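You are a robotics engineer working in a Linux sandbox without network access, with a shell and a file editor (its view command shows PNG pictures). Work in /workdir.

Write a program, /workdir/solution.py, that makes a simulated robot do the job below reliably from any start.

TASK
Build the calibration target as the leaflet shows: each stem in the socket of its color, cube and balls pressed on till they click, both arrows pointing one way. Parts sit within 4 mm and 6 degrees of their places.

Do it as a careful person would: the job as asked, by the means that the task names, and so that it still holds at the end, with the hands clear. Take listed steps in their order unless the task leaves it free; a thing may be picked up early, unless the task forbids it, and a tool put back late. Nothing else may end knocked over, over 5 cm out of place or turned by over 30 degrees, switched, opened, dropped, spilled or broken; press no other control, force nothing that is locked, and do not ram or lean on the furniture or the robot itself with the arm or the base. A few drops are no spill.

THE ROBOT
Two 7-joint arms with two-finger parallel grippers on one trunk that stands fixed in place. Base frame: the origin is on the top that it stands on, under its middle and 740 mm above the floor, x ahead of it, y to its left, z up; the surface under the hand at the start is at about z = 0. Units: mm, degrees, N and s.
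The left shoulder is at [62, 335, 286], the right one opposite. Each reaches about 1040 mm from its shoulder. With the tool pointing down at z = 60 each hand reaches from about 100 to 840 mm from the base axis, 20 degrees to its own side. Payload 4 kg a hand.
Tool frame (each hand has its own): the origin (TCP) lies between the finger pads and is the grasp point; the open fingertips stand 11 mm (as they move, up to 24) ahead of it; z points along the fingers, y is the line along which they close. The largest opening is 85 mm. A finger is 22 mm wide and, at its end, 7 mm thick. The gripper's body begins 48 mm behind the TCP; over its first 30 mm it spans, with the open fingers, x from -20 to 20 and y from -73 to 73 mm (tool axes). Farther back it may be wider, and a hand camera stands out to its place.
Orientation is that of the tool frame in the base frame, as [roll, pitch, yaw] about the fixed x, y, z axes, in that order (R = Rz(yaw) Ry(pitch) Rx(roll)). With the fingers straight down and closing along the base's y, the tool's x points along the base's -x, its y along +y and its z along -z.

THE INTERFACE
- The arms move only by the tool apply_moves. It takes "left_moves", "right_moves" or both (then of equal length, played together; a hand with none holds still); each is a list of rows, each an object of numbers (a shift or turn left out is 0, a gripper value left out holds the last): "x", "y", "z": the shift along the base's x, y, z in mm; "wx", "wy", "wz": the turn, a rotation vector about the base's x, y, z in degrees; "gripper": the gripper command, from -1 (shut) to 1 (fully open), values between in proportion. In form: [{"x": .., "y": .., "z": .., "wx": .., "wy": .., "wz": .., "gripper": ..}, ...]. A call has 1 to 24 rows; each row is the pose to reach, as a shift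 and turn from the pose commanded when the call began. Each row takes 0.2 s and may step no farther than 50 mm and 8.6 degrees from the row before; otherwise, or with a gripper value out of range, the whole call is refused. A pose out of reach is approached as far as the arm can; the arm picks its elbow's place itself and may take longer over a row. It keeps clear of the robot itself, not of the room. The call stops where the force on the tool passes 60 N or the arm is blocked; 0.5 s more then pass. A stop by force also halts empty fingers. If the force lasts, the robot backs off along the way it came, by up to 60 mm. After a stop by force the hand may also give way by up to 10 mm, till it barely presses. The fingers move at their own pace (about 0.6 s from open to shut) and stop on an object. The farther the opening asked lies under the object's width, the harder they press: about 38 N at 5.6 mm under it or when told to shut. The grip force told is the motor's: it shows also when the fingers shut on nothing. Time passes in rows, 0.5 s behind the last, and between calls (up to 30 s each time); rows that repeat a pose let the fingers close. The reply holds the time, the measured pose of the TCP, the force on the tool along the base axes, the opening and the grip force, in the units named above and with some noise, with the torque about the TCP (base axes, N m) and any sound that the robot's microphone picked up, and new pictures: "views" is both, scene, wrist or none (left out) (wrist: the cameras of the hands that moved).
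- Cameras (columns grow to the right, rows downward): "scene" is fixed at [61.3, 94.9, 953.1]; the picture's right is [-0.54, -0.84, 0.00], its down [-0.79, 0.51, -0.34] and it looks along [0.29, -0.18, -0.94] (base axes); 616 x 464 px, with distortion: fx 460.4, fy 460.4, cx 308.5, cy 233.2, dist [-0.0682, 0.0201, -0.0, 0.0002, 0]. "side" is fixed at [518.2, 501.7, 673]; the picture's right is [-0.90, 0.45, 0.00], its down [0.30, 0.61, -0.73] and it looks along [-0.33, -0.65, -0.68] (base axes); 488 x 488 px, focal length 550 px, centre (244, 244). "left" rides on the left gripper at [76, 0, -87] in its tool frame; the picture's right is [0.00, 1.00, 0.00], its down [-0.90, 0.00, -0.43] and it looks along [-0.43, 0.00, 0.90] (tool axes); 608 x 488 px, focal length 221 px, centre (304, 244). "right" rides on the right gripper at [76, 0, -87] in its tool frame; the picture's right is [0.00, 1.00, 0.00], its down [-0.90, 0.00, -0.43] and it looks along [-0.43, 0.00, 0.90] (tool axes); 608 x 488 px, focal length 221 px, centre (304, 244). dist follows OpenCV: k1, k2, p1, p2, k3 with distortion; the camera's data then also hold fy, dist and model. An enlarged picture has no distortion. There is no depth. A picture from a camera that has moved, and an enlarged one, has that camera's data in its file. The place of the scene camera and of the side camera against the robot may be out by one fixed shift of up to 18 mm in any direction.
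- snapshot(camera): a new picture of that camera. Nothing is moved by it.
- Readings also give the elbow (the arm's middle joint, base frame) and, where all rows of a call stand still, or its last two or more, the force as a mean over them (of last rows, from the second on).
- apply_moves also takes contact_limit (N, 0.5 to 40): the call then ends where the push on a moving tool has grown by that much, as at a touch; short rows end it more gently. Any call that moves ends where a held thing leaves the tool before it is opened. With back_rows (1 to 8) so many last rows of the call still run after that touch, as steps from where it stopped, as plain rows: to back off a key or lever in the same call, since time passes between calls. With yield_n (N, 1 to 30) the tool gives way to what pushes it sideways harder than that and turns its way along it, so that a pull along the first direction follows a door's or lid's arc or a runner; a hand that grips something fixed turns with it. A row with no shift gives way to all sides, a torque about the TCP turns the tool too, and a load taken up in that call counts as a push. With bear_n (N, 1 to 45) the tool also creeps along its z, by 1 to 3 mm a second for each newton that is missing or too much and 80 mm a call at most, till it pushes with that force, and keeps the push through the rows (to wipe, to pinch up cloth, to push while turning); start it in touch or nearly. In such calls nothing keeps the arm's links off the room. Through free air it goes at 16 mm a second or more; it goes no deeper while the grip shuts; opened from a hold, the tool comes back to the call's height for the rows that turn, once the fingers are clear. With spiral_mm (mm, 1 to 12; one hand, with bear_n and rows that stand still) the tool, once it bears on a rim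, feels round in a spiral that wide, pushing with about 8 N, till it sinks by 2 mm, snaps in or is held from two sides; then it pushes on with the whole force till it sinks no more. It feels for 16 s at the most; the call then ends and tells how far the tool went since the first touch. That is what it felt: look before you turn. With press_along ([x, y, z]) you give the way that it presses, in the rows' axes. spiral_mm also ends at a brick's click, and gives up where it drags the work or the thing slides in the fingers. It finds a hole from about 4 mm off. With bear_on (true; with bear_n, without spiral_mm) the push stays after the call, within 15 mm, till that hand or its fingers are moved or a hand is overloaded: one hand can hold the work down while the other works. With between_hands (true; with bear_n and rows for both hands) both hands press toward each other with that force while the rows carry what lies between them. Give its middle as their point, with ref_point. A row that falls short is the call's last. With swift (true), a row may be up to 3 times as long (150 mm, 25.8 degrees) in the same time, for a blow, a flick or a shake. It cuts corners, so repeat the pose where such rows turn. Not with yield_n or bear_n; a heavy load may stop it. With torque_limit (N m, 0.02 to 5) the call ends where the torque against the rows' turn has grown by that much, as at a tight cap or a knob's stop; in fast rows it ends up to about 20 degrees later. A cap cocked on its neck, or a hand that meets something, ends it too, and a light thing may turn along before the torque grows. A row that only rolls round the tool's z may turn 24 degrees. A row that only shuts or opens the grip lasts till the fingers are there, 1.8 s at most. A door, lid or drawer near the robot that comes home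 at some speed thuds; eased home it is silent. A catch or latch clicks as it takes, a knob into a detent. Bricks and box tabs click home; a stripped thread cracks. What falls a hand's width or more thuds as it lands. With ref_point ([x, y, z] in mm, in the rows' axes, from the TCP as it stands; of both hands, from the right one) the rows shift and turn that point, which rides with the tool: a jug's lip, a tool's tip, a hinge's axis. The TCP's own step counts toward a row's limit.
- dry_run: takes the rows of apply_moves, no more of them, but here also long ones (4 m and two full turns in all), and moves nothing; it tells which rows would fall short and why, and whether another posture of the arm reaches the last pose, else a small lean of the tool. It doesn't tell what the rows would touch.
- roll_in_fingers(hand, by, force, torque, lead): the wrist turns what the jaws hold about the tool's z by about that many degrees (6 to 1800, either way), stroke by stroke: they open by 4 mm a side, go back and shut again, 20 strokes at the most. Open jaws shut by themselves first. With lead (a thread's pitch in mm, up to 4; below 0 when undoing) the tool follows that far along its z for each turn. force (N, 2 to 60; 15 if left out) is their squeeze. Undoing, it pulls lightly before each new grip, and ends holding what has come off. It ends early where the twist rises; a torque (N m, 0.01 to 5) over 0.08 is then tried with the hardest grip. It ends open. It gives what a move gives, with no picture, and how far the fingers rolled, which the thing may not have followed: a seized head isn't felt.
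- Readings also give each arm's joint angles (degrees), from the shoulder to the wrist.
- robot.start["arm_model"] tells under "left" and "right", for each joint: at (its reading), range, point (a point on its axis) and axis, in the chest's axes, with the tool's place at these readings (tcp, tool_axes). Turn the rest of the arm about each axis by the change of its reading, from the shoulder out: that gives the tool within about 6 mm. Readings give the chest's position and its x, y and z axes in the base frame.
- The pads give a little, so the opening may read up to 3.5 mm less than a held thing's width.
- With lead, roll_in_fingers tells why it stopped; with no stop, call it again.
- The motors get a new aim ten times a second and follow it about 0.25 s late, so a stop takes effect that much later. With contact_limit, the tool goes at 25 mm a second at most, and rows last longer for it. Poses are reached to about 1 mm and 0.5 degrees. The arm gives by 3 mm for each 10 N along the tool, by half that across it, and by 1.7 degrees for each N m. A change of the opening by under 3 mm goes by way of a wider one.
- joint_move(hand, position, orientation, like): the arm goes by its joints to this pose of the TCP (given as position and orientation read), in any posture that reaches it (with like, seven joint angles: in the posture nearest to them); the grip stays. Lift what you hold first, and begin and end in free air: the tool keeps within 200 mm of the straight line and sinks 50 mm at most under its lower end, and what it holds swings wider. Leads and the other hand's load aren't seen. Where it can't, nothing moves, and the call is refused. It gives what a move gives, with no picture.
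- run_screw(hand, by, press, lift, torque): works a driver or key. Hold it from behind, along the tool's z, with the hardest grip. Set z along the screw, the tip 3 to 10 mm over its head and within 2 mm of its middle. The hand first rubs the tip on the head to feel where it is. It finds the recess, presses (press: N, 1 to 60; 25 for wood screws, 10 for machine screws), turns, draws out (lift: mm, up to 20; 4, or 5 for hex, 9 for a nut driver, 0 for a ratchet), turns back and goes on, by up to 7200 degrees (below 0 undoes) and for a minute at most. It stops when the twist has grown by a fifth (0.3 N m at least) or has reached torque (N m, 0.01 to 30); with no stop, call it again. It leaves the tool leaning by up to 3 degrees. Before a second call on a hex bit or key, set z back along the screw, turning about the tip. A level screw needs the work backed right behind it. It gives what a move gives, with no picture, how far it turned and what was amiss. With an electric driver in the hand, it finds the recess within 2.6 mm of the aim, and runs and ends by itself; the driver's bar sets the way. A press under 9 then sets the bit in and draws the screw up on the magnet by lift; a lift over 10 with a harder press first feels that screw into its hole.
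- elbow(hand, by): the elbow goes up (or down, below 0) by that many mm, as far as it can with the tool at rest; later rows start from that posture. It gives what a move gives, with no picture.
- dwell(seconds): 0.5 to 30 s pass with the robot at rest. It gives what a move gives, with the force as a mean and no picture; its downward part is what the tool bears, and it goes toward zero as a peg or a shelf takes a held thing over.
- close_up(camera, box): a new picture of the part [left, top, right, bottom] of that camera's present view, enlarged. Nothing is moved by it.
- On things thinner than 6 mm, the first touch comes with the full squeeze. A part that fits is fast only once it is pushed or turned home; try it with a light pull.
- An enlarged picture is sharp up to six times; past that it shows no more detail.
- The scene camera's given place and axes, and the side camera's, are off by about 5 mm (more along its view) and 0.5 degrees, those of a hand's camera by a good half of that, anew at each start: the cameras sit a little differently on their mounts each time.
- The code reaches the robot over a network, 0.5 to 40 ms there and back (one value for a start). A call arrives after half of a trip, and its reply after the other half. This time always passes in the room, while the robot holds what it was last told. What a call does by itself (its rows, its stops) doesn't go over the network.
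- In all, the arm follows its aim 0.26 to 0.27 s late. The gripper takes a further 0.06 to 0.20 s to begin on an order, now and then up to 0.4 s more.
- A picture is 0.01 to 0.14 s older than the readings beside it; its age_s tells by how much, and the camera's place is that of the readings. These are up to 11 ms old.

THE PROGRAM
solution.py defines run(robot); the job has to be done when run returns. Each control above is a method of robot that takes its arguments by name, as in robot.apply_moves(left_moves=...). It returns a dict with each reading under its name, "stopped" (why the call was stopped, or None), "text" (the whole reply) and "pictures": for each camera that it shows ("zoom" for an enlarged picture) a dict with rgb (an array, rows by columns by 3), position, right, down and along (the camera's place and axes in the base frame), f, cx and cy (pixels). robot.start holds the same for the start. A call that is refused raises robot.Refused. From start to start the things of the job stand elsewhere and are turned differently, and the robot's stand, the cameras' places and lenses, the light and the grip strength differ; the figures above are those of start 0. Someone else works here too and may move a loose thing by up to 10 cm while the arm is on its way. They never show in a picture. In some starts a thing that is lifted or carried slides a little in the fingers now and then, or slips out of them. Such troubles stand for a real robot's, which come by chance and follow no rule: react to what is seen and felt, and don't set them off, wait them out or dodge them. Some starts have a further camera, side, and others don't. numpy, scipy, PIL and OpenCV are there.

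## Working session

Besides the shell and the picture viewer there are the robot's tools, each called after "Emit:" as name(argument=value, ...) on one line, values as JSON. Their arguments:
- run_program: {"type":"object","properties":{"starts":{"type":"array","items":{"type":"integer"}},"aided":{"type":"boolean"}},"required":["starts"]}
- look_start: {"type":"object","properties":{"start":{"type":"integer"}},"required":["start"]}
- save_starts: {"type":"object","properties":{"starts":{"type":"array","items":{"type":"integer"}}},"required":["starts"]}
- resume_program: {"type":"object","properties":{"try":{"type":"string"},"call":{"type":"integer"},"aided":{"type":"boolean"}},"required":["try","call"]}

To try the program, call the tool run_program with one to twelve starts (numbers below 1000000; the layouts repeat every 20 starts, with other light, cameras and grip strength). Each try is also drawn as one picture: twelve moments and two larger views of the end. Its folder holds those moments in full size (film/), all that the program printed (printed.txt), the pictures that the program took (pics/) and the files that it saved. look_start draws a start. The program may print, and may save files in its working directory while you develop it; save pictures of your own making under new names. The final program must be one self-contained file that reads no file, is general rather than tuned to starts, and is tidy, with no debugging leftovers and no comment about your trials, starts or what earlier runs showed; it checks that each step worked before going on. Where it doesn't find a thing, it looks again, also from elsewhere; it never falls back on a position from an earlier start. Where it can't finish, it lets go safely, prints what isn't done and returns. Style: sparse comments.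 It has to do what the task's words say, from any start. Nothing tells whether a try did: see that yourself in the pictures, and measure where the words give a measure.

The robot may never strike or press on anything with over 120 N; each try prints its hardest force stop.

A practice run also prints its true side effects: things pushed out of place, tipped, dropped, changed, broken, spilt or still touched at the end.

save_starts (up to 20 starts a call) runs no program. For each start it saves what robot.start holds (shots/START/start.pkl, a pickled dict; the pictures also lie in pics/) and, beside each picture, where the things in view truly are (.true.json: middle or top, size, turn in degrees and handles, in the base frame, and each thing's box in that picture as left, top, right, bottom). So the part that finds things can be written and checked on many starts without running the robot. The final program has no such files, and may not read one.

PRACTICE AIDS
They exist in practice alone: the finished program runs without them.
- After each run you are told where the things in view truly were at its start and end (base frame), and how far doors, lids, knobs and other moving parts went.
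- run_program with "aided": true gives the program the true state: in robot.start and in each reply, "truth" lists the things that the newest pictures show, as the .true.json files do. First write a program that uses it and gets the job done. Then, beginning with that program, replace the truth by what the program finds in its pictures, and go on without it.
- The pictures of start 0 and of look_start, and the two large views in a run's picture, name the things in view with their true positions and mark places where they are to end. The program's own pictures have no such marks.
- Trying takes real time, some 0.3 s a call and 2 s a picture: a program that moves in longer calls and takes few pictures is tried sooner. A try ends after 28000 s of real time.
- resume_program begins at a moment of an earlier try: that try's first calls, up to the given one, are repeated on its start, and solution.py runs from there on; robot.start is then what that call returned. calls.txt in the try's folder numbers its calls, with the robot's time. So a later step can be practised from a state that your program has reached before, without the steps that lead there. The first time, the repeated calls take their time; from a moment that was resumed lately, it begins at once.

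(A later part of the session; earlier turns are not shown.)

```bash
cd /workdir/dev; sed -n 261,620p src/40_job.py
```

```text
        own = np.hypot(*(self.clutter[:, None, :2] - part.columns()[:, :2]).T).min(0) < part.radius + 16
        self.clutter = self.clutter[~own | (self.clutter[:, 3] > part.columns()[:, 3].max() + 50)]

    # Choosing how to hold a part

    def cost(self, arm, tool, part, things, strict):
        """With strict, the hand must be well clear of everything."""
        strain = arm.strain(tool)
        if strain == math.inf:
            return strain
        points = apply(tool, hand_points(part.opening))
        known, vague = intrusion(points, things), intrusion(points, self.clutter)
        clash = max(known[:8].max(), known[8:].max() + 6, 0)
        if strict and (clash > 0 or vague.max() > 0):
            return math.inf
        return strain + 400 * clash + crowding(np.max([known, vague, intrusion(points, self.body)], 0))

    def placings(self, arm, part, held, goal, strict=False):
        """The hand's poses with the part at the goal and their costs, the best first."""
        things, costs = self.things(part), []
        for spin in part.spins if lean(goal) < UPRIGHT else range(0, 360, 90):
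            tool = goal @ turn(z=spin) @ inverse(held)
            camera_low = max(0.0, -tool[2, 0]) * (lean(goal) < UPRIGHT)
            costs.append((self.cost(arm, tool, part, things, strict) + abs(arm.twist(arm.aim, tool)) / 5
                          + 400 * camera_low ** 2, tool))
        return sorted((entry for entry in costs if entry[0] < math.inf), key=lambda entry: entry[0])

    def options(self, part, frames, goal, strict):
        """Cost, arm, grasp, placings and frame for taking the part from any of the frames to the goal."""
        things, options, loosely = self.things(part), [], lean(goal) > UPRIGHT
        for arm in self.arms:
            known = {}
            for frame in frames:
                for grasp in part.grasps(frame, loosely):
                    cost, held = self.cost(arm, grasp, part, things, strict), inverse(grasp) @ frame
                    if cost == math.inf:
                        continue
                    key = tuple(np.round(held[:3, 2] if len(part.spins) > 1 and not loosely else held.ravel(), 1))
                    if key not in known:
                        known[key] = self.placings(arm, part, held, goal, strict)
                    if known[key]:
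                        cost += known[key][0][0] + max(abs(arm.twist(arm.aim, grasp)), gap(arm.aim, grasp)[1]) / 3
                        cost += 60 * arm.parked + 2000 * alike(arm, grasp, part.failed_grasps)
                        options.append((cost, arm, grasp, known[key], frame))
        return sorted(options, key=lambda option: option[0])

    def stopovers(self, part):
        """Free places to lay a part, turned so that it can be stood up from there."""
        columns, middle = np.vstack([self.clutter, self.things(part)]), part.middle(part.pose)
        frames = [part.lying((x, y), yaw) for x, y, yaw in product(range(170, 520, 60), range(-360, 361, 60), range(0, 360, 45))
                  if math.hypot(x - middle[0], y - middle[1]) > 50]
        free = [frame for frame in frames if headroom(apply(shift(z=4) @ frame, part.spine()), columns, 50.0) < 0]
        options = self.options(part, free, self.base @ part.seat, True)
        options.sort(key=lambda option: option[0] + gap(option[4], part.pose)[0] / 2)
        return list({round(heading(option[4][:3, 2])): option[4] for option in options[:100][::-1]}.values())[::-1]

    def goals(self, part):
        """Where a part may go next, and whether the hand must be well clear for that."""
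        upright = lean(part.pose) < UPRIGHT
        yield self.base @ part.seat, not upright
        if not upright:
            for strict, stopover in product((True, False), self.stopovers(part)):
                yield stopover, strict
            yield self.base @ part.seat, False

    def plan(self, part):
        """The arm, the grasp, the way to it and where the part then goes."""
        for goal, strict in self.goals(part):
            blocked = []
            for _, arm, grasp, placings, _ in self.options(part, [part.pose], goal, strict):
                if not alike(arm, grasp, blocked + part.failed_grasps * strict):
                    self.make_room(arm)
                    way, held = self.route(arm, grasp, 65.0), inverse(grasp) @ part.pose
                    loaded = np.vstack([hand_points(part.width), apply(held, part.hull())])
                    for _, tool in placings[:6:2] if way else []:
                        if self.route(arm, tool, part.stroke + 30, way + [grasp], loaded):
                            return arm, grasp, way, tool @ held
                    blocked.append((arm, grasp))
        self.give_up_place(part, "it is out of reach")

    # Taking and fitting a part

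    def approach(self, part):
        """Brings an open hand round the part, once a look from above it has confirmed the plan."""
        watched = []
        for _ in range(5):
            arm, grasp, way, goal = self.plan(part)
            confirmed = alike(arm, grasp, watched[-1:])
            try:
                if not confirmed:
                    self.follow(arm, way, part.opening)
                    if abs(arm.width - part.opening) > 4:
                        arm.grip(part.opening)
                if confirmed or part.doubtful or len(watched) > 2 and arm is watched[-1][0]:
                    self.lower(arm, grasp)
                    arm.settle(grasp)
                    return arm, goal
                room = headroom(apply(grasp, self.extent(arm)), self.obstacles(), 25.0)
                self.follow(arm, [shift(z=max(65.0, room + 22)) @ grasp])
            except Trouble:
                part.failed_grasps.append((arm, grasp))
                raise
            self.inspect(arm, part)
            watched.append((arm, grasp))
        raise Trouble("no grasp suits it")

    def fetch(self, part):
        """Grips the part and lifts it; one that lies awkwardly is only moved to a better place."""
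        arm, goal = self.approach(part)
        loosely = lean(goal) > UPRIGHT
        arm.grip(0)
        if not -4 < arm.width - part.width < (9 if loosely else 2.5):
            part.failed_grasps.append((arm, arm.pose))
            raise Trouble(f"the fingers closed to {arm.width:.0f} mm")
        if loosely:
            part.take(arm, part.pose, goal)
            arm.move(shift(z=25) @ arm.aim, 10.0)
            self.put_down(part)
            return
        frame, support = locate([part.close_up(arm, part.pose)], part.shown, part.pose, part.give, 1.5,
                                pose(apply(part.pose, part.hold * Z)))
        if support < 0.3:
            part.failed_grasps.append((arm, arm.pose))
            raise Trouble("it does not lie right between the fingers")
        part.take(arm, frame, frame)
        if self.on_seat(part):
            return
        arm.move(shift(z=25) @ arm.aim, 10.0)
        self.check_hold(part)
        expected = arm.pose @ part.held
        support = self.measure_held(part, part.close_up(arm, shift(z=-8) @ expected))
        if support < 0.3 or gap(expected, arm.pose @ part.held)[0] > 7:
            self.put_down(part)
            raise Trouble("it slid in the fingers")

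    def on_seat(self, part):
        frame = part.arm.pose @ part.held
        distance, angle = gap(frame, self.base @ part.seat)
        return distance < 5 and (lean(frame) if len(part.spins) > 1 else angle) < 5

    def bring(self, part):
        """Carries the part over its seat; gives the hand's pose with the part seated."""
        arm = part.arm
        for _ in range(3):
            placings = self.placings(arm, part, part.held, self.base @ part.seat)
            ways = ((self.route(arm, tool, part.stroke + 30), tool) for _, tool in placings)
            way, tool = next((option for option in ways if option[0]), (None, None))
            if way is None:
                part.failed_grasps.append((arm, part.home @ inverse(part.held)))
                self.put_down(part)
                raise Trouble("its seat is out of reach")
            self.follow(arm, way)
            self.check_hold(part)
            if self.check_base(arm):
                return self.seated_pose(part, self.base @ part.seat, tool)
        raise Trouble("the base does not stay in one place")

    @staticmethod
    def seated_pose(part, seat, near):
        tool = seat @ inverse(part.held)
        spin = twist_between(tool, near) if len(part.spins) > 1 else 0
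        return seat @ turn(z=spin) @ inverse(part.held)

    def measure_held(self, part, view, touched=False):
        """A part may have slid down in the fingers; after a touch its height is known instead."""
        tool = part.arm.pose
        guess = tool @ part.held
        pads = pose(apply(guess, part.hold * Z)) @ turn(z=heading(tool[:3, 1]) - 90)
        spread = (1.0, 0.4, 0.3, 0.3, 0.5, 0.4) if touched else (0.2, 0.4, 0.8, 0.3, 0.5, 0.4)
        slides = np.arange(-6, 6.1, 1.5)[:, None] * X if touched else np.arange(-27, 6.1, 1.5)[:, None] * Z
        guesses = [pads @ pose(slide) @ turn(y=pitch) @ inverse(pads) @ guess
                   for pitch, slide in product(np.arange(-15, 15.1, 1.5), slides)]
        fits = [locate([view], part.outline, frame, spread, 1.5, pads)
                for frame in [guess] + likeliest([view], part.outline, guesses, 0.8, 4)]
        frame, support = max(fits, key=lambda found: found[1] + 0.08 * (found is fits[0]))
        part.held = inverse(tool) @ frame
        return support

    def align(self, part, tool, touched=False):
        """Sees the part and its seat in one picture."""
        arm, seat = part.arm, self.base @ part.seat
        self.lower(arm, shift(z=part.stroke + (10 if touched else 24)) @ tool)
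        top = apply(arm.pose @ part.held, part.height * Z)
        view = arm.look((apply(seat, part.stroke * Z) + top) / 2, max(part.seat_view, 0.4 * part.height))
        self.measure_held(part, view, touched)
        if isinstance(part, Ball):
            stem = part.stem
            frame, support = locate([view], stem.shown, self.base @ stem.seat, (1, 1, 0, 0.6, 0.6, 0), 2.5)
            seat = pose(apply(frame, (stem.height - PIN_LENGTH) * Z))
        else:
            frame, support = locate([view], self.base_outline, self.base, (1, 1, 0, 0, 0, 0.3))
            seat = frame @ part.seat
        return self.seated_pose(part, seat, tool)

    def press(self, part, tool):
        """Gives whether the part went home. It is pushed hard only once it is well inside."""
        arm = part.arm
        arm.sounds.clear()
        for force, depth in ((9, part.stroke + 10), (20, 14), (35, 22)):
            arm.push(depth, force)
            left = arm.pose[2, 3] - tool[2, 3]
            if arm.sounds and not arm.popped or not part.clicks and left < 2.5:
                return True
            if left > part.stroke - 4.5:
                break
        return left < 1.5

    def mount(self, part):
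        arm = part.arm
        if self.on_seat(part) and self.press(part, self.seated_pose(part, self.base @ part.seat, arm.pose)):
            return
        tool = self.align(part, self.bring(part))
        self.check_hold(part)
        for feeler in FEELERS:
            above = pose((*apply(turn(z=heading(tool[:3, 1]) - 90), (*feeler, 0))[:2], part.stroke + 3.5)) @ tool
            arm.move(above, 5.0, contact_limit=7)
            arm.settle(above)
            if self.press(part, tool):
                return
            self.check_hold(part)
            short = arm.pose[2, 3] - tool[2, 3] - part.stroke + 0.5
            if short > -4:
                part.held = inverse(tool) @ shift(z=-short) @ tool @ part.held
            tool = self.align(part, shift(z=max(short, 0)) @ tool, True)
        self.put_down(part)
        raise Trouble("it does not go in")

    def check_hold(self, part):
        arm, seat = part.arm, self.base @ part.seat
        if arm.width < 3:
            part.doubtful = np.hypot(*difference(arm.pose @ part.held, seat)[:2]) < 10
            part.arm, part.pose = None, seat if part.doubtful else None
            raise Trouble("it slipped out of the fingers")
        if arm.width < part.gripped - 1.5:
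            part.held, part.gripped = inverse(arm.pose) @ shift(z=-22) @ arm.pose @ part.held, 0
            self.put_down(part)
            raise Trouble("it slid to the fingertips")

    def release(self, part):
        arm = part.arm
        part.pose = arm.pose @ part.held
        arm.grip(part.opening)
        part.arm = None
        arm.move(shift(z=60) @ arm.pose, 20.0)

    def put_down(self, part):
        """Sets a held part down at its home."""
        arm, tool = part.arm, part.home @ inverse(part.held)
        if np.hypot(*difference(arm.pose, tool)[:2]) > 4:
            above = shift(z=part.stroke + 4) @ tool
            self.travel(arm, shift(z=25) @ above)
            self.check_hold(part)
            self.lower(arm, above)
            arm.settle(above)
        arm.push(arm.pose[2, 3] - tool[2, 3] + 25, 5)
        self.release(part)
        part.pose = part.home

    def seated(self, arm, part):
        """Whether the part is seen on its seat; in doubt the hand looks from other sides."""
        bearing = heading(self.base[:3, 3] - arm.shoulder)
        for wind in (None, 0, 80, -80):
            with suppress(Trouble):
                if wind is not None:
                    top = apply(self.base @ part.seat, part.height * Z)
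                    self.travel(arm, hand_pose((*top[:2], 215), bearing + wind) @ shift(x=-30))
                    self.check_base(arm)
                seat = self.base @ part.seat
                frame, support = locate([part.close_up(arm, seat)], part.shown, seat, part.play, 2.5)
                if support > 0.55 and max(gap(seat, frame)) < 3.5:
                    return True
        return False

    def recover(self, part):
        """Frees the hands after a step has failed."""
        for arm in self.arms:
            if not arm.parked:
                arm.grip(0 if arm is part.arm else part.opening)
                with suppress(Trouble):
                    if arm is part.arm:
                        self.check_hold(part)
                with suppress(Trouble):
                    arm.move(raised(arm.aim, self.safe_height(arm, self.extent(arm), arm.aim, arm.aim)), 20.0)

    def let_go(self, part):
        """Frees the hand of a part that cannot be fitted."""
        with suppress(Trouble):
            self.put_down(part)
        if part.arm:
            with suppress(Trouble):
                part.arm.push(part.arm.pose[2, 3], 5)
                self.release(part)

    def fit_part(self, part):
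        for _ in range(ATTEMPTS):
            try:
                if part.pose is None or self.survey_due:
                    self.survey(part)
                if part.pose is None:
                    raise Trouble("it is not seen")
                if not part.arm:
                    if part.doubtful:
                        self.examine(part)
                    self.fetch(part)
                if part.arm:
                    arm = part.arm
                    self.mount(part)
                    self.release(part)
                    part.done = not arm.popped and self.seated(arm, part)
                    part.pose, part.doubtful = self.base @ part.seat, not part.done
                    if not part.done:
                        raise Trouble("it is not seen home on its seat")
                    print(f"{part.name}: in place")
                    return True
            except Trouble as trouble:
                print(f"{part.name}: {trouble}")
                self.recover(part)
        if part.arm:
            self.let_go(part)
        return False

    def prepare(self):
        for arm in self.arms:
            arm.swing_to_park()
        waiting = list(self.arms)
        for _ in range(ATTEMPTS):
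            try:
                self.survey()
                while waiting:
                    self.calibrate(waiting[-1])
                    waiting.pop()
                return True
            except Trouble as trouble:
                print(trouble)
        return False

    def run(self):
        if self.prepare():
            for part in self.parts:
                if not self.fit_part(part):
                    break
        self.make_room()
        missing = [part.name for part in self.parts if not part.done]
        print("Not done: " + ", ".join(missing) if missing else "The target is built.")


def run(robot):
    Job(robot).run()
```

```bash
cd /workdir/dev; cat src/80_debug.py src/85_drop.py.txt src/90_record.py build.sh dl.sh sumry.sh replay.py t10.py t11.py viz.py ed.py; ls ../runs
```

```text
# ---- dev only
import builtins as _bi
np.set_printoptions(precision=1, suppress=True, linewidth=200)
_NOW = [0.0]
_LOG = open('log.txt', 'w')
def _log(*a): _bi.print('  [%.0f]' % _NOW[0], *a, file=_LOG, flush=True)
def print(*a):
    _bi.print('[%.0f]' % _NOW[0], *a, file=_LOG, flush=True)
    if not str(a[0]).endswith('in place'): _bi.print(*a)
def _p(T): return 'None' if T is None else '(%.1f %.1f %.1f y%.1f l%.1f)' % (*T[:3, 3], heading(T[:3, 0]), lean(T) if lean(T) < 112 else 180 - lean(T))
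def _wrap(cls, name, after):
    f = getattr(cls, name)
    def g(*a, **k):
        r = f(*a, **k); after(r, *a, **k); return r
    setattr(cls, name, g)
def _take(r, arm, reply):
    _NOW[0] = reply['time']
    extra = [l for l in reply['text'].split('\n') if l and not l.startswith(('time', 'left_', 'right_', 'chest', 'left joints', 'right joints', 'stops so far'))]
    extra = [e[:110] if 'changed by as much' not in e else 'TOUCH' for e in extra]
    if extra or reply['stopped']: _log(arm.name, _p(arm.pose), 'F', np.array(reply[arm.name + '_wrist_force']), 'w', arm.width, reply['stopped'] if not extra else extra)
_wrap(Arm, 'take', _take)
_wrap(Arm, 'swing_to_park', lambda r, a: _log('swing', a.name, _p(a.pose), np.round(a.readings[a.name + '_joint angles'])))
_wrap(Job, 'survey', lambda r, j, *a: _log('survey base', _p(j.base), *[p.name[:3] + '?' * p.doubtful + _p(p.pose).replace('.0', '') for p in j.parts if not p.done]))
_sv = Job.survey
def _survey(j, *a):
    _ALL.clear(); return _sv(j, *a)
Job.survey = _survey
_wrap(Job, 'assign', lambda r, j, o, p: p and _log('assign', p.name, 'strict', *[f[:2, 3] for f in p.find(o)], 'fallen', *[p.middle(f)[:2] for f in p.find_fallen(o)], 'TRUE', *[(t['centre'], t['tilt']) for t in _ALL.values() if t['name'] == ('marker ball' if isinstance(p, Ball) else 'code cube' if isinstance(p, Cube) else p.name)]))
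_ALL = {}
_wrap(Job, 'calibrate', lambda r, j, a: _log('calib', a.name, difference(CAMERA_MOUNT, a.mount), _p(j.base), _SUP[-1]))
_wrap(Job, 'plan', lambda r, j, p: _log('plan', p.name, r[0].name, _p(r[1]), 'height %.0f' % r[2][-1][2, 3], len(r[2]), 'goal', _p(r[3])))
_wrap(Job, 'inspect', lambda r, j, a, p: _log('inspect', _p(p.pose), 'sup', _SUP[-6:], 'TRUE', _true(p, p.pose)))
_wrap(Job, 'fetch', lambda r, j, p: p.arm and _log('fetched', difference(p.pose, p.home), 'sup', _SUP[-3:], 'w', p.arm.width, 'TRUE', _true(p, p.home)))
_wrap(Job, 'examine', lambda r, j, p: _log('examine', _p(p.pose), 'axis %.0f' % heading(p.pose[:3, 2]), 'sup', _SUP[-6:], 'TRUE', _true(p, p.pose)))
_wrap(Job, 'check_base', lambda r, j, *a: _log('base', _p(j.base), r, 'sup', _SUP[-1:]))
_wrap(Job, 'align', lambda r, j, p, t, *a: _log('align', _p(r), 'change', difference(t, r), 'sup', _SUP[-1:]))
_wrap(Job, 'press', lambda r, j, p, t: _log('press', r, difference(t, p.arm.pose)))
_wrap(Job, 'seated', lambda r, j, a, p: _log('seated', r, _SUP[-1], difference(j.base @ p.seat, _LAST[0])))
_SUP = []
_LAST = [None]
_fit = fit
def fit(*a, **k):
    r = _fit(*a, **k); _SUP.append(round(float(r[1]), 2)); return r
_locate = locate
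def locate(*a, **k):
    r = _locate(*a, **k); _LAST[0] = r[0]; return r
_TRUTH = []
def _true(part, T):
    c = apply(T, part.height / 2 * Z)
    name = 'marker ball' if isinstance(part, Ball) else 'code cube' if isinstance(part, Cube) else part.name
    t = min((t for t in _TRUTH if t['name'] == name), key=lambda t: np.linalg.norm(c - t['centre']), default=None)
    return None if t is None else (np.array(t['centre']) - c, t['tilt'])
_mh = Job.measure_held
def _measure(j, part, view, *a):
    old = part.held.copy(); n = len(_SUP); r = _mh(j, part, view, *a); tool = part.arm.pose
    t = _true(part, tool @ old); c = part.height / 2 * Z
    _log('held moved', apply(part.held, c) - apply(old, c), difference(old, part.held)[3:], 'sup', _SUP[n:], 'TRUE', t and (t[0] @ tool[:3, :3], t[1]))
    return r
Job.measure_held = _measure

# ---- dev only: drop parts on purpose
_DROP = {'rng': None, 'count': None, 'done': set(), 'job': None}
_take_part = Part.take
def _take2(part, arm, frame, home):
    _take_part(part, arm, frame, home)
    if _DROP['rng'] is None: _DROP['rng'] = np.random.default_rng(int(abs(arm.pose[0, 3]) * 10 + abs(arm.pose[1, 3]) * 1000))
    rng = _DROP['rng']
    if part.name not in _DROP['done'] and rng.random() < 0.5:
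        _DROP['count'] = int(rng.choice([0, 0, 1, 2, 2, 2, 3, 4])); _DROP['part'] = part
    _DROP['done'].add(part.name)
Part.take = _take2
_rows = Arm.rows
_play = Arm.play
def _play2(arm, poses, width=None, **options):
    if _DROP['count'] is not None and _DROP['part'].arm is arm and width is None:
        if _DROP['count'] == 0:
            _DROP['count'] = None
            poses = poses[:int(_DROP['rng'].integers(len(poses))) + 1]
            poses = (poses + poses[-1:] * 3)[-24:]
            rows = arm.rows(poses); key = arm.name + '_moves'
            for r in rows[key][-4:-2]: r['gripper'] = 2 * (arm.width + 8) / 85 - 1
            for r in rows[key][-2:]: r['gripper'] = -1
            arm.take(arm.robot.apply_moves(**rows)); arm.aim = arm.pose
            _log('DROP', _DROP['part'].name, _p(arm.pose), arm.width)
            raise Trouble('(dropped on purpose)')
        _DROP['count'] -= 1
    return _play(arm, poses, width, **options)
Arm.play = _play2
def _run_all(self):
    if self.prepare():
        for part in self.parts:
            if not isinstance(part, Ball) or part.stem.done: self.fit_part(part)
    self.make_room()
    missing = [part.name for part in self.parts if not part.done]
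    _bi.print("Not done: " + ", ".join(missing) if missing else "The target is built.")
Job.run = _run_all
def print(*a): _bi.print('[%.0f]' % _NOW[0], *a, file=_LOG, flush=True)


import pickle as _pk, time as _tm, traceback as _tb
np.set_printoptions(precision=1, suppress=True, linewidth=200)
class _Rec:
    def __init__(s, robot):
        s._r = robot; s.Refused = robot.Refused; s.start = robot.start; s._f = open('rec.pkl', 'wb'); s._put('start', {}, robot.start)
    def _put(s, name, kw, r):
        if isinstance(r, dict):
            r = dict(r); r['pictures'] = {c: {k: v for k, v in p.items() if k != 'rgb'} for c, p in r.get('pictures', {}).items()}
        _pk.dump((name, kw, r), s._f); s._f.flush()
    def __getattr__(s, name):
        def f(**kw):
            try: r = getattr(s._r, name)(**kw)
            except s.Refused as e:
                s._put(name, kw, str(e)); raise
            if 'truth' in r: globals()['_TRUTH'] = r['truth']; globals().get('_ALL', {}).update({(t['name'], tuple(np.round(np.array(t['centre']) / 8))): t for t in r['truth']})
            s._put(name, kw, r); return r
        return f
_run = run
def run(robot):
    t = _tm.time()
    try: _run(_Rec(robot))
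    finally: print('real seconds %.0f' % (_tm.time() - t))
#!/bin/bash
# build.sh [files...]  -> solution.py ; no args = program + debug + recorder ; "drop" = also drops parts ; "final" = program alone
cd /workdir
if [ "$1" = final ]; then cat dev/src/[0-5]*.py > solution.py
elif [ "$1" = drop ]; then cat dev/src/[0-5]*.py dev/src/80_debug.py dev/src/85_drop.py.txt dev/src/90_record.py > solution.py
elif [ $# = 0 ]; then cat dev/src/[0-5]*.py dev/src/80_debug.py dev/src/90_record.py > solution.py
else cat dev/src/[0-5]*.py "$@" dev/src/90_record.py > solution.py; fi
cat dev/src/[0-5]*.py > dev/sol.py
python3 -m py_compile solution.py
#!/bin/bash
# dl.sh DIR [t0 t1] : short drop log
awk -F'[][]' -v a=${2:-0} -v b=${3:-99999} '$2>=a && $2<=b' /workdir/runs/$1/log.txt | grep -vE '\] (swing|survey|base|calib|inspect|fetched|held|align|seated True|press True)|(snap., |\[).TOUCH.\]$|on purpose|slipped out|heard: thud|ball on the (.*): in place' | sed -E 's/ball on the (\w+) stem/ball-\1/; s/\.[0-9]([] ,)])/\1/g; s/array//g; s/  +/ /g; s/ height [0-9]+ [0-9]//' | cut -c1-${W:-170}
#!/bin/bash
# sumry.sh RUN : the unusual lines of each log
for d in /workdir/runs/$1*; do echo "== $d"; grep -vE '^  \[[0-9]+\] (swing|survey|base|calib|plan|inspect|fetched|held|align|seated True|press True)|in place$|(snap., |\[).TOUCH.\]$' $d/log.txt | cut -c1-190; grep -E 'held moved' $d/log.txt | python3 -c "
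import sys,re
for l in sys.stdin:
    v=[abs(float(x)) for x in re.findall(r'-?\d+\.\d*',l.split('sup')[0])]
    t=[abs(float(x)) for x in re.findall(r'-?\d+\.\d*',l.split('TRUE')[1])]
    if max(v)>0.9 or max(t+[0])>1.4: print(l.strip()[:170])"; done
"""replay(run): runs the run's own solution.py on its recorded replies; FITS lists (time, views, outline, result pose, support, caller)."""
import pickle,glob,types,io,contextlib,sys,os,numpy as np
from PIL import Image
class End(BaseException): pass
def records(run):
    d=glob.glob(f'/workdir/runs/{run:03d}_*')[0] if isinstance(run,int) else run
    f=open(d+'/rec.pkl','rb'); out=[]
    while True:
        try: out.append(pickle.load(f))
        except EOFError: break
    nums=sorted({os.path.basename(p).split('_')[0] for p in glob.glob(d+'/pics/*.png')}); k=0
    for n,kw,r in out:
        if isinstance(r,dict) and r.get('pictures'):
            for c,p in r['pictures'].items(): p['file']=f'{d}/pics/{nums[k]}_{c}.png' if k<len(nums) else None
            k+=1
    return d,out
def load(r):
    for p in r.get('pictures',{}).values():
        if 'rgb' not in p: p['rgb']=np.array(Image.open(p['file']).convert('RGB'))
    return r
class Fake:
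    class Refused(Exception): pass
    def __init__(s,recs,until): s.recs=recs; s.i=0; s.start=load(recs[0][2]); s.until=until; s.time=0
    def __getattr__(s,name):
        def f(**kw):
            s.i+=1
            if s.i>=len(s.recs) or s.time>s.until: raise End
            n,k,r=s.recs[s.i]
            if n!=name: print('DIVERGED',s.i,n,name,file=sys.stderr); raise End
            if isinstance(r,str): raise s.Refused(r)
            s.time=r.get('time',s.time); return load(r)
        return f
def replay(run,until=1e9,src=None,quiet=True):
    d,recs=records(run); text=open(src or d+'/solution.py').read().split('import pickle as _pk')[0]
    m=types.ModuleType('m'); exec(compile(text,'solution','exec'),m.__dict__)
    R=Fake(recs,until); m.FITS=[]; m.VIEWS=[]; loc=m.locate; vi=m.View.__init__
    def locate(views,outline,guess,*a,**k):
        r=loc(views,outline,guess,*a,**k)
        m.FITS.append(types.SimpleNamespace(t=R.time,call=R.i,view=views[0],outline=outline,guess=guess,pose=r[0],sup=r[1],by=sys._getframe(1).f_code.co_name,args=a)); return r
    def init(s,pic,*a,**k):
        vi(s,pic,*a,**k)
        if not any(pic is p for p in R.start['pictures'].values()): s.t=R.time; s.file=pic.get('file'); m.VIEWS.append(s)
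    m.locate=locate; m.View.__init__=init; m.job=m.Job(R); m.R=R
    with contextlib.redirect_stdout(io.StringIO()) if quiet else contextlib.nullcontext():
        try: m.job.run()
        except End: pass
    return m
from viz import *
from replay import *
import sys
# usage: t10.py dir t0 t1 [by]  -> best fit per view
m=replay('/workdir/runs/'+sys.argv[1],float(sys.argv[3])+1)
best={}
for f in m.FITS:
    if float(sys.argv[2])<=f.t<=float(sys.argv[3]):
        k=(id(f.view),f.by,getattr(f.outline,'__name__',''))
        if k not in best or f.sup>best[k].sup: best[k]=f
ims=[]
for f in best.values():
    if len(sys.argv)>4 and sys.argv[4] not in f.by+f.outline.__name__: continue
    im=show(f.view,f.outline,f.pose); cv2.putText(im,'%.0f %s %.2f'%(f.t,f.by,f.sup),(5,22),0,.7,(0,255,255),2); ims.append(im)
    print(f.t,f.by,f.sup,f.pose[:3,3])
sheet(ims[:12],4 if len(ims)>6 else 3,scale=.66 if len(ims)>6 else .8)
from replay import *
import sol,time,copy
from viz import *
m=replay('/workdir/runs/013_start7',354)
def conv(v):
    w=sol.View.__new__(sol.View); w.__dict__.update(v.__dict__); return w
class R:
    class Refused(Exception): pass
    start=m.R.start
    def dry_run(s,**k): return {'text':''}
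j=sol.Job(R()); j.make_room=lambda *a:None
for a,b in zip(j.arms,m.job.arms): a.readings.update(b.readings); a.aim=b.aim; a.mount=b.mount
j.base=m.job.base
for p in j.parts[:-1]: p.done=True; p.pose=j.base@p.seat
ball=j.parts[-1]
vs=[conv(v) for v in m.VIEWS if 335<v.t<347]; print(len(vs))
ov=[sol.Overview(v) for v in vs]
built=np.vstack([j.base_columns()[1:]]+[p.columns() for p in j.parts if p.done])
for o in ov: o.discount(j.base,built)
print([f[:2,3] for f in sol.find_balls(ov)],[f[:2,3] for f in sol.find_fallen_balls(ov)])
print({c:[f[:2,3] for f in sol.find_fallen_stems(ov,c)] for c in sol.SOCKETS})
j.assign(ov,ball); j.map_clutter(ov); print(ball.pose[:3,3],ball.doubtful)
z=[conv(v) for v in m.VIEWS if v.t>350][:2]
t=time.time(); g=ball.guesses(z,ball.middle(ball.pose)); print(time.time()-t)
fits=[sol.locate(z,ball.outline,x,(2,2,2,4,4,4),2.0,pose(apply(x,ball.hold*Z))) for x in sol.likeliest(z,ball.outline,g,1.0,6)]
for f,s in fits: print(apply(f,ball.hold*Z),lean(f),heading(f[:3,2]),s)
ball.pose=max(fits,key=lambda f:f[1])[0]; ball.doubtful=True
own = np.hypot(*(j.clutter[:, None, :2] - ball.columns()[:, :2]).T).min(0) < ball.radius + 16
print(j.clutter[own]); j.clutter=j.clutter[~own]
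t=time.time(); s=j.stopovers(ball); print(time.time()-t,[(f[:2,3],round(heading(f[:3,2]))) for f in s])
t=time.time(); arm,grasp,way,goal=j.plan(ball); print(time.time()-t,arm.name,grasp[:3,3],heading(grasp[:3,0]),180-lean(grasp),goal[:3,3],lean(goal))
ball.pose=s[0]
t=time.time(); arm,grasp,way,goal=j.plan(ball); print(time.time()-t,arm.name,grasp[:3,3],heading(grasp[:3,0]),180-lean(grasp),goal[:3,3],lean(goal))
ball.pose=flat((300,-200)); ball.doubtful=False
t=time.time(); arm,grasp,way,goal=j.plan(ball); print(time.time()-t,arm.name,grasp[:3,3],heading(grasp[:3,0]),180-lean(grasp),goal[:3,3],lean(goal))
c=j.parts[0]; t=time.time(); print(len(c.guesses(z,np.array([358,10,54.]))),time.time()-t)
c=j.parts[1]; t=time.time(); print(len(c.guesses(z,np.array([418,-25,54.]))),time.time()-t)
import sys,pickle,os
from sol import *
from PIL import Image
np.set_printoptions(precision=2,suppress=True,linewidth=200)
def overlay(view,rows,out=None,col=(255,0,255),s=1):
    im=cv2.resize(view.rgb,None,fx=s,fy=s,interpolation=cv2.INTER_CUBIC) if out is None else out
    im=im.copy()
    for u in view.project(rows[:,:3]):
        if np.abs(u).max()<5000: cv2.circle(im,tuple(np.round(((u+.5)*s-.5)*8).astype(int)),8,col,-1,cv2.LINE_AA,3)
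    return im
def show(view,outline,T,**k): return overlay(view,placed(T,outline(apply(inverse(T),view.eye))),**k)
def sheet(ims,cols=3,name='m.png',scale=1):
    if scale!=1: ims=[cv2.resize(i,None,fx=scale,fy=scale,interpolation=cv2.INTER_AREA) for i in ims]
    w=max(i.shape[1] for i in ims);h=max(i.shape[0] for i in ims)
    W=np.zeros((h*((len(ims)+cols-1)//cols),w*cols,3),np.uint8)
    for k,i in enumerate(ims): W[k//cols*h:k//cols*h+i.shape[0],k%cols*w:k%cols*w+i.shape[1]]=i
    Image.fromarray(W).save('/workdir/dev/'+name)
def oldview(f,m):
    d=pickle.load(open(f,'rb'));c=d['pic'];tool=pose(d['pose'][d['cam']][0],View.given_frame(c)[:3,:3]@CAMERA_AXES.T)
    v=View(c,tool@shift(76.3+m[0],m[1],-86.7+m[2])@turn(*m[3:])@pose(axes=CAMERA_AXES)); v.tool=tool; return v
def kept(f):
    d=pickle.load(open(f,'rb')); return View(d,d['frame'])
def sub(f,a,b):
    f='/workdir/dev/src/'+f; s=open(f).read(); assert s.count(a)==1,(f,a,s.count(a)); open(f,'w').write(s.replace(a,b))
def between(f,a,b,new):
    f='/workdir/dev/src/'+f; s=open(f).read(); i=s.index(a); j=s.index(b,i) if b else len(s); open(f,'w').write(s[:i]+new+s[j:])
002_start15
003_start15
004_start15
005_start15
006_start15
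007_start15
008_start15
009_start15
010_start0
011_start0
011_start1
011_start2
011_start3
012_start2
012_start3
013_start10
013_start11
013_start4
013_start5
013_start6
013_start7
013_start8
013_start9
014_start4
015_start4
016_start4
017_start4
018_start12
018_start13
018_start14
018_start15
018_start16
018_start17
018_start18
018_start19
018_start4
018_start7
018_start8
019_start20
019_start25
019_start27
019_start30
019_start32
019_start34
019_start35
019_start38
```

```bash
cd /workdir/dev; ./build.sh; W=150 ./dl.sh 019_start32 | head -70
```

```text
 [54] plan cube left (422 -187 32 y-165 l0) goal (341 -47 34 y-178 l0)
 [57] plan cube left (421 -182 32 y-77 l0) goal (341 -47 34 y-178 l0)
 [60] plan cube left (421 -181 32 y-77 l0) goal (341 -47 34 y-178 l0)
[83] cube: in place
 [83] plan blue stem left (335 215 112 y-90 l0) goal (388 3 16 y1 l0)
 [87] plan blue stem left (343 198 112 y-90 l0) goal (388 3 16 y1 l0)
 [96] DROP blue stem (343 198 116 y-90 l0) 11.7
[113] blue stem: in place
 [127] assign green stem strict [322 292] fallen [317 325. ] TRUE ([321, 295, 58], 0)
 [135] plan green stem left (322 292 92 y-60 l0) goal (394 -92 16 y-28 l0)
 [138] plan green stem left (320 295 92 y-60 l0) goal (394 -92 16 y1 l0)
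[164] green stem: in place
 [169] plan yellow stem right (355 150 72 y90 l0) goal (308 -108 16 y1 l0)
 [174] plan yellow stem right (354 149 72 y90 l0) goal (309 -108 16 y1 l0)
 [194] DROP yellow stem (310 -109 123 y90 l0) 0.0
[216] yellow stem: it is not where it was expected
 [238] assign yellow stem strict [295. -82] fallen [285. -65.] [662 265. ] TRUE ([309, -108, 58], 0)
 [238] plan yellow stem right (295 -82 72 y0 l0) goal (308 -108 16 y-29 l0)
[246] yellow stem: it is not seen standing where it was expected
[268] yellow stem: it is not where it was expected
 [286] assign yellow stem strict [537 -72] fallen [ 282 -140. ] TRUE ([309, -108, 58], 0)
 [286] plan yellow stem right (537 -72 72 y135 l0) goal (308 -108 16 y-59 l0)
[294] yellow stem: it is not seen standing where it was expected
[316] yellow stem: it is not where it was expected
 [336] assign yellow stem strict [ 307 -132] [540. -72] fallen [ 302 -140. ] TRUE ([309, -108, 58], 0)
[359] yellow stem: it is not where it was expected
 [379] assign yellow stem strict [ 290. -125.] fallen [ 267 -150. ] TRUE ([309, -108, 58], 0)
[401] yellow stem: it is not where it was expected
 [420] assign yellow stem strict [ 295. -130.] fallen [ 277 -152] TRUE ([309, -108, 58], 0)
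 [420] plan yellow stem right (295 -130 72 y0 l0) goal (308 -108 16 y1 l0)
[427] yellow stem: it is not seen standing where it was expected
 [448] examine (309 -108 16 y-119 l0) axis -151 sup [0.53, 0.51, 0.46, 0.53, 0.44, 0.38] TRUE (([ 0, 0, -0]), 0)
 [448] plan yellow stem left (308 -108 82 y0 l0) goal (308 -108 16 y-119 l0)
[463] yellow stem: in place
 [463] plan red stem left (330 250 52 y-45 l0) goal (300 7 16 y16 l0)
 [468] plan red stem left (332 247 52 y-45 l0) goal (300 7 16 y1 l0)
[497] red stem: in place
 [497] plan ball-red left (260 -300 27 y-45 l0) goal (300 7 72 y1 l0)
 [502] plan ball-red left (264 -296 27 y-45 l0) goal (300 7 72 y1 l0)
 [520] DROP ball-red (300 7 113 y-44 l0) 24.0
 [540] plan ball-yellow right (317 -380 27 y60 l0) goal (308 -108 92 y31 l0)
 [543] plan ball-yellow right (323 -375 27 y60 l0) goal (308 -108 92 y1 l0)
 [565] plan ball-green right (452 -255 27 y75 l0) goal (394 -92 112 y-14 l0)
 [569] plan ball-green right (455 -254 27 y75 l0) goal (394 -92 112 y1 l0)
 [587] DROP ball-green (396 -98 223 y75 l0) 0.0
[602] ball-green: it is not where it was expected
 [621] assign ball-green strict [ 182 -270. ] [ 470. -397] [295. 317] [340. 122] [385. 135.] [337 325. ] fallen [ 177 -270. ] [282 -47] [ 467 -397] [3
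 [626] plan ball-green left (182 -270 27 y-90 l0) goal (394 -92 112 y1 l0)
 [634] plan ball-green left (184 -267 27 y-90 l0) goal (394 -92 112 y1 l0)
 [665] plan ball-blue right (469 -395 28 y120 l12) goal (389 3 132 y-29 l0)
[668] ball-blue: it is not seen standing where it was expected
 [693] examine (458 -409 8 y58 l79) axis 52 sup [0.84, 0.57, 0.63, 0.61, 0.56, 0] TRUE (([-0, 0, -0]), 80)
 [693] plan ball-blue right (468 -393 27 y112 l12) goal (422 -347 8 y-135 l78)
[718] ball-blue: the right arm was stopped: stopped in row 10 (right hand): the force on the tool changed by as much as was asked; the commanded pose 
 [748] examine (459 -408 8 y40 l79) axis 54 sup [0.87, 0, 0.61, 0.56, 0.57, 0.61] TRUE (([-0, -0, -0]), 80)
 [748] plan ball-blue right (468 -395 26 y-156 l12) goal (422 -347 8 y-135 l78)
 [792] DROP ball-blue (427 -369 307 y-38 l11) 0.0
 [812] assign ball-blue strict [ 125. -345.] fallen [382 137] [ 125. -342] [532 115. ] [535. 140.] [ 535. -222] [530. 87] [310. 25.] [527 -62] TRUE ([
[819] ball-blue: it is out of reach
 [836] assign ball-blue strict [337 125. ] [385. 135.] fallen [285. -47] [-12 45. ] [ -7 -40. ] [380. 137] [527 -87] [342 127] [527 -62] [282 -92] TRU
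 [841] plan ball-blue left (336 123 28 y-135 l12) goal (390 5 132 y45 l0)
[846] ball-blue: it is not seen standing where it was expected
[870] ball-blue: it is not where it was expected
 [893] assign ball-blue strict [ 122 -345. ] [337 122] [382 132] [292 315. ] fallen [282 -47] [ 122 -342] [ 2 342] [527 -72] [335. 322] [530. 55.] [29
 [893] plan ball-blue right (383 131 28 y-45 l12) goal (390 5 132 y15 l0)
[899] ball-blue: it is not seen standing where it was expected
[924] ball-blue: it is not where it was expected
 [945] assign ball-blue strict [292 317] [ 125. -345.] [270. 260.] [337 327] [337 122] [ 267 -265. ] fallen [275. -50.] [532 -95. ] [297 317] [335. 32
 [945] plan ball-blue right (292 317 27 y-15 l0) goal (390 5 132 y15 l0)
[956] ball-blue: it is not seen standing where it was expected
```

```bash
cd /workdir/dev; W=150 ./dl.sh 019_start35 | head -90
```

```text
 [61] plan cube left (142 37 32 y-67 l0) goal (328 75 34 y-2 l0)
 [64] plan cube left (142 38 32 y-65 l0) goal (328 75 34 y-2 l0)
 [76] left (329 76 107 y-93 l0) F [-0 -0 0] w 0 ['stopped in row 7 (left hand): the held thing left the tool; the commanded pose is now the measured o
[76] cube: the left arm was stopped: stopped in row 7 (left hand): the held thing left the tool; the commanded pose is now the measured one
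[99] cube: it is not where it was expected
 [117] assign cube strict [205. 55.] fallen [205. 55.] TRUE ([206, 54, 20], 90)
 [117] plan cube right (205 55 32 y7 l0) goal (328 75 34 y-2 l0)
[128] cube: it is not seen standing where it was expected
 [142] examine (225 57 20 y39 l89) axis -171 sup [1, 0, 0, 1, 1, 1] TRUE (([ 0, 0. , -0]), 90)
 [142] plan cube right (205 54 32 y99 l0) goal (184 -14 20 y-73 l90)
 [164] DROP cube (206 53 71 y99 l0) 0.0
 [184] assign cube strict [210. 57] fallen [210. 57] TRUE ([205, 54, 20], 90)
 [184] plan cube right (210 57 32 y7 l0) goal (328 75 34 y-2 l0)
[197] cube: it is not seen standing where it was expected
[210] cube: it is not where it was expected
 [227] assign cube strict [150. 127] fallen [150. 127] TRUE ([150, 128, 20], 90)
 [227] plan cube right (150 127 32 y97 l0) goal (328 75 34 y-2 l0)
 [239] plan cube right (149 128 32 y98 l0) goal (328 75 34 y-2 l0)
 [259] press False [-0 0 12 0 -0 0. ]
 [264] press False [-0 0 11 -0 0 0. ]
 [271] press False [ 0. -1 11 0 -0 0. ]
 [275] press False [ 0 1 11 -0 0 0]
 [279] press False [ 0 0 11 0 -0 0]
 [284] press False [-0 0 11 0 -0. -0]
[298] cube: it does not go in
 [300] plan cube right (150 127 32 y98 l0) goal (328 75 34 y-2 l0)
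 [301] plan cube right (150 128 32 y98 l0) goal (328 75 34 y-2 l0)
 [318] press False [ 0 -0. 12 0 0. 0]
 [324] press False [-0 0 11 0 0. 0]
 [328] press False [ 0 -1 11 0 -0. -0]
 [332] press False [-0 1 11 -0 -0 0]
 [336] press False [ 1 -0 11 -0. 0 0]
 [340] press False [-1. 0 11 0 -0 0]
[355] cube: it does not go in
 [357] plan cube right (150 128 32 y98 l0) goal (328 75 34 y-2 l0)
 [358] plan cube right (150 128 32 y98 l0) goal (328 75 34 y-2 l0)
[372] cube: it slid in the fingers
 [373] plan cube right (150 128 32 y98 l0) goal (328 75 34 y-2 l0)
 [374] plan cube right (150 130 32 y98 l0) goal (328 75 34 y-2 l0)
 [391] press False [-0 0 11 0 0. -0]
 [396] press False [-0 -0 11 0 -0. -0. ]
 [403] press False [ 0 -0 11 -0 -0 -0. ]
 [407] press False [-0 1 11 0 0 -0. ]
 [411] press False [ 1 0 11 0 0 -0. ]
 [418] press False [-1 1 11 -0. -0 -0. ]
[431] cube: it does not go in
 [433] plan cube right (150 130 32 y98 l0) goal (328 75 34 y-2 l0)
 [433] plan cube right (150 130 32 y8 l0) goal (328 75 34 y-2 l0)
[437] cube: it is not seen standing where it was expected
 [450] examine (169 133 20 y-170 l90) axis -172 sup [1, 0, 0.91, 0.91, 0.76, 0.75] TRUE (([-0, 0, -0]), 90)
 [450] plan cube right (150 130 32 y98 l0) goal (370 -60 20 y-29 l90)
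 [474] right (349 -59 92 y90 l0) F [-0 -0 -1] w 0 ['stopped in row 1 (right hand): the held thing left the tool; the commanded pose is now the measure
[474] cube: the right arm was stopped: stopped in row 1 (right hand): the held thing left the tool; the commanded pose is now the measured one
 [480] plan blue stem left (315 357 112 y60 l0) goal (278 27 16 y-152 l0)
 [486] plan blue stem left (313 358 112 y60 l0) goal (278 27 16 y-47 l0)
[510] blue stem: in place
 [510] plan green stem left (380 437 92 y15 l0) goal (279 123 16 y-2 l0)
 [515] plan green stem left (377 435 92 y-105 l0) goal (279 123 16 y117 l0)
 [521] plan green stem left (377 435 92 y-105 l0) goal (279 123 16 y-2 l0)
 [535] DROP green stem (377 435 113 y-105 l0) 12.1
 [548] press False [-0 0 13 -0 0 0]
[557] green stem: in place
 [557] plan yellow stem left (283 319 71 y-45 l12) goal (365 134 16 y-62 l0)
 [562] plan yellow stem left (281 319 71 y-45 l12) goal (365 133 16 y-2 l0)
[591] yellow stem: in place
 [591] plan red stem left (480 75 52 y-120 l0) goal (365 17 16 y72 l0)
[597] red stem: it is not seen standing where it was expected
[611] red stem: it is not where it was expected
 [634] assign red stem strict [345. 397] [367 0. ] fallen [355. 420.] [382 17] [ 660. -220.] TRUE ([345, 397, 38], 0)
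 [643] plan red stem left (345 397 52 y-75 l0) goal (365 17 16 y-17 l0)
 [647] plan red stem left (344 396 52 y-75 l0) goal (365 17 16 y-2 l0)
[670] red stem: in place
 [676] plan ball-red right (185 175 27 y90 l0) goal (365 17 72 y-2 l0)
 [681] plan ball-red right (185 172 27 y90 l0) goal (365 17 72 y-2 l0)
 [697] DROP ball-red (367 18 219 y87 l0) 0.0
[717] ball-red: it is not where it was expected
 [737] assign ball-red strict [272 -70. ] [ 407 -112] [370. -35.] [ 280. -162] [305. -30.] [332 -22] [250. -80.] fallen [375. -42] [ 407 -112] [272 -7
 [737] plan ball-red right (272 -70 27 y0 l0) goal (365 17 72 y-2 l0)
 [745] plan ball-red right (268 -70 27 y0 l0) goal (365 17 72 y-2 l0)
 [770] plan ball-yellow right (407 -112 27 y60 l0) goal (365 133 92 y-62 l0)
 [775] plan ball-yellow right (402 -112 27 y60 l0) goal (365 133 92 y-2 l0)
 [787] DROP ball-yellow (393 -51 153 y59 l0) 0.0
 [802] assign ball-yellow strict [ 277 -160. ] [ 447 -120. ] [372 -37] [312 -30. ] fallen [ 275. -162] [ 447 -120. ] [372 -40. ] [392 72] [315. -37] [
 [802] plan ball-yellow right (277 -160 27 y0 l0) goal (365 133 92 y-2 l0)
 [810] plan ball-yellow right (276 -160 27 y0 l0) goal (365 133 92 y-2 l0)
 [833] plan ball-green right (445 -119 28 y165 l12) goal (279 123 112 y-167 l0)
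[842] ball-green: it is not seen standing where it was expected
[864] ball-green: it is not where it was expected
 [880] assign ball-green strict [ 447 -122] [372 -37] [317 -22] [320. -52] [ 72 -45. ] [ 135. -222] fallen [ 447 -125. ] [390. 70.] [372 -40. ] [325. 
 [880] plan ball-green right (374 -38 28 y150 l12) goal (279 123 112 y-122 l0)
```

```bash
cd /workdir/runs; for d in 01[1-9]*; do [ -f $d/log.txt ] && grep -nE "held thing left|slid to the|slid in the" $d/log.txt | grep -v "arm was stopped" | sed -E "s/^/$d /" | cut -c1-140; done; echo; grep -c DROP 019*/log.txt
```

```text
013_start7 111:  [330] left (419.0 11.0 308.6 y-91.9 l1.1) F [2.8 1.8 1.2] w 0.1 ['heard: thud, thud', 'stopped in row 3 (left hand): the he
019_start30 130:  [756] left (368.7 -94.3 79.1 y-60.3 l0.6) F [-1.   0.1  2.6] w 0.2 ['stopped in row 3 (left hand): the held thing left the
019_start35 13:  [76] left (329.2 76.1 107.9 y-93.1 l0.4) F [-0.8 -0.3  0.2] w 0.0 ['stopped in row 7 (left hand): the held thing left the t
019_start35 104:[372] cube: it slid in the fingers
019_start35 145:  [474] right (349.5 -59.0 92.2 y90.3 l0.4) F [-0.6 -0.7 -1.1] w 0.0 ['stopped in row 1 (right hand): the held thing left th

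019_start20/log.txt:4
019_start25/log.txt:3
019_start27/log.txt:3
019_start30/log.txt:5
019_start32/log.txt:5
019_start34/log.txt:6
019_start35/log.txt:4
019_start38/log.txt:3
```

```bash
cd /workdir/dev; W=140 ./dl.sh 019_start34 | grep -v "plan " | head -50; echo; W=140 ./dl.sh 019_start38 | grep -v "plan " | head -50
```

```text
[96] cube: in place
 [109] DROP blue stem (282 143 137 y0 l0) 11.5
[127] blue stem: in place
 [144] DROP green stem (301 240 96 y75 l0) 12.0
[168] green stem: in place
[199] yellow stem: in place
 [213] DROP red stem (291 191 73 y74 l0) 11.8
[227] red stem: in place
 [253] DROP ball-red (330 -89 113 y-90 l0) 24.5
 [263] press False [ 0 0 6. -0 -0 0]
 [270] press False [ 0 -0 7 0 0 -0]
 [275] press False [ 0 1. 7 -0 -0 -0]
 [280] press False [ 0 -1 8 0 0 0]
 [285] press False [-0 0 7 0 0 -0]
 [292] press False [ 2 -0. 7 -0 0 0]
[304] ball-red: it does not go in
 [344] DROP ball-yellow (377 3 153 y-90 l0) 0.1
 [359] assign ball-yellow strict [ 230. -280.] [407 22] [ 397 -337] [282 270. ] [292 70. ] [327 260. ] [242 80. ] fallen [ 225. -280.] [ 395
[402] ball-green: it is not seen standing where it was expected
 [424] examine (393 26 8 y-22 l78) axis -19 sup [0.83, 0.58, 0.62, 0, 0.55, 0.53] TRUE (([-0, 0, -0]), 80)
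 [461] DROP ball-green (309 11 242 y74 l0) 0.0
 [480] assign ball-green strict [ 397 -345. ] fallen [ 395. -345.] [490. 115.] [490. 147] [ 322 -145. ] [ 495. -247] [487 90. ] [247 80. ] [
 [521] assign ball-blue strict [292 70. ] [245. 80.] fallen [ 305. -147] [247 82] [290. 75.] [-15. 50.] [282 265. ] [ 0. -35.] [-25. -40.] [
[528] ball-blue: it is not seen standing where it was expected
[548] ball-blue: it is not where it was expected
 [570] assign ball-blue strict [327 262] [282 270. ] [242 77] [290. 67] fallen [ 307 -145. ] [245. 80.] [287 72] [487 57] [485. 117] [485. 8
[583] ball-blue: it is not seen standing where it was expected
[604] ball-blue: it is not where it was expected
 [625] assign ball-blue strict fallen [ 312 -150. ] [287 70. ] [322 260. ] [247 92] [285. 265.] [ 407 -217] [ 495. -250.] [492 50. ] TRUE ([
[649] ball-blue: it is not where it was expected
 [669] assign ball-blue strict [282 270. ] [242 77] [177 265. ] [327 262] fallen [ 312 -147] [247 80. ] [287 70. ] [490. 87] [325. 260.] [28
[677] ball-blue: it is not seen standing where it was expected
[697] ball-blue: it is not where it was expected
 [719] assign ball-blue strict [282 270. ] [327 260. ] [292 70. ] [242 80. ] fallen [ 305. -145.] [247 82] [290. 75.] [285. 267] [487 85. ] 
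[726] ball-blue: it is not seen standing where it was expected
[744] ball-blue: it is not where it was expected
 [766] assign ball-blue strict [ 310. -105.] fallen [492 147] [ 495. -115.] [490. 112] [ 342 -120. ] [ 492 -147] [ 292 -155. ] [ 530. -222] 
[773] ball-blue: it is not seen standing where it was expected
[801] ball-blue: it is not where it was expected
 [819] assign ball-blue strict [292 70. ] [245. 80.] [ 367 -257] fallen [ 305. -145.] [247 82] [290. 75.] [-15. 50.] [285. 265.] [ -5. -35.]
[826] ball-blue: it is not seen standing where it was expected
[832] real seconds 661

[86] cube: in place
 [106] DROP blue stem (271 -166 176 y6 l0) 0.0
 [125] examine (269 -166 16 y179 l0) axis -26 sup [0, 0, 0.47, 0.59, 0.54, 0.52] TRUE (([ 0. , 0, -0]), 0)
[138] blue stem: in place
 [157] DROP green stem (297 304 194 y0 l0) 0.0
 [173] assign green stem strict [297 305. ] [305. 260.] fallen [300. 335.] [267 397] TRUE ([297, 304, 58], 0)
[207] green stem: in place
[233] yellow stem: in place
[264] red stem: in place
 [350] DROP ball-green (191 -109 173 y81 l0) 0.0
[377] ball-green: it is not where it was expected
 [400] assign ball-green strict [ 487 -212] [ 515. -197] fallen [ 482 -212] [560. 35.] [307 -42] [557 -62] [247 -75. ] [ 25. -27] [27 57] [ 
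[441] ball-blue: it is not seen standing where it was expected
[465] ball-blue: it is not where it was expected
 [481] assign ball-blue strict [302 132] [255. 137] fallen [302 -50. ] [202 -87] [262 140. ] [300. 135.] [562 17] [ 5. 45.] [562 -55. ] [ 2 
[487] ball-blue: it is not seen standing where it was expected
[507] ball-blue: it is not where it was expected
 [530] assign ball-blue strict [280. 332] [302 132] [255. 137] fallen [300. -50.] [215. -90.] [260. 140.] [320. 325.] [560. -55.] [560. 45.]
[541] ball-blue: it is not seen standing where it was expected
[557] ball-blue: it is not where it was expected
 [579] assign ball-blue strict [277 332] fallen [305. -52] [560. -57] [317 325. ] [297 132] [262 137] [287 327] [565. 37] [ 562 -210. ] TRUE
[601] ball-blue: it is not where it was expected
 [620] assign ball-blue strict [277 332] fallen [305. -50.] [562 42] [285. 327] [300. 135.] [262 137] [320. 325.] [217 -92] [557 -55. ] TRUE
 [635] left (586 28 298 y-30 l9) F [-0 -0 -0] w 85 ['left hand out of reach, approached as far as the arm can: row 1 (row 1: joint 6 at its 
[640] ball-blue: it is not where it was expected
 [660] assign ball-blue strict [280. 332] [302 132] [257 135. ] [322 327] fallen [302 -50. ] [207 -87] [300. 135.] [262 140. ] [285. 330.] [
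[666] ball-blue: it is not seen standing where it was expected
[687] ball-blue: it is not where it was expected
 [709] assign ball-blue strict [265. -32] [165. 67] [ 87 -10. ] fallen [562 37] [560. -67] [ 565. -242] [210. -52] [95. -7] [ 37 -77] [ 695.
[717] ball-blue: it is not seen standing where it was expected
[739] ball-blue: it is not where it was expected
[749] real seconds 613
```

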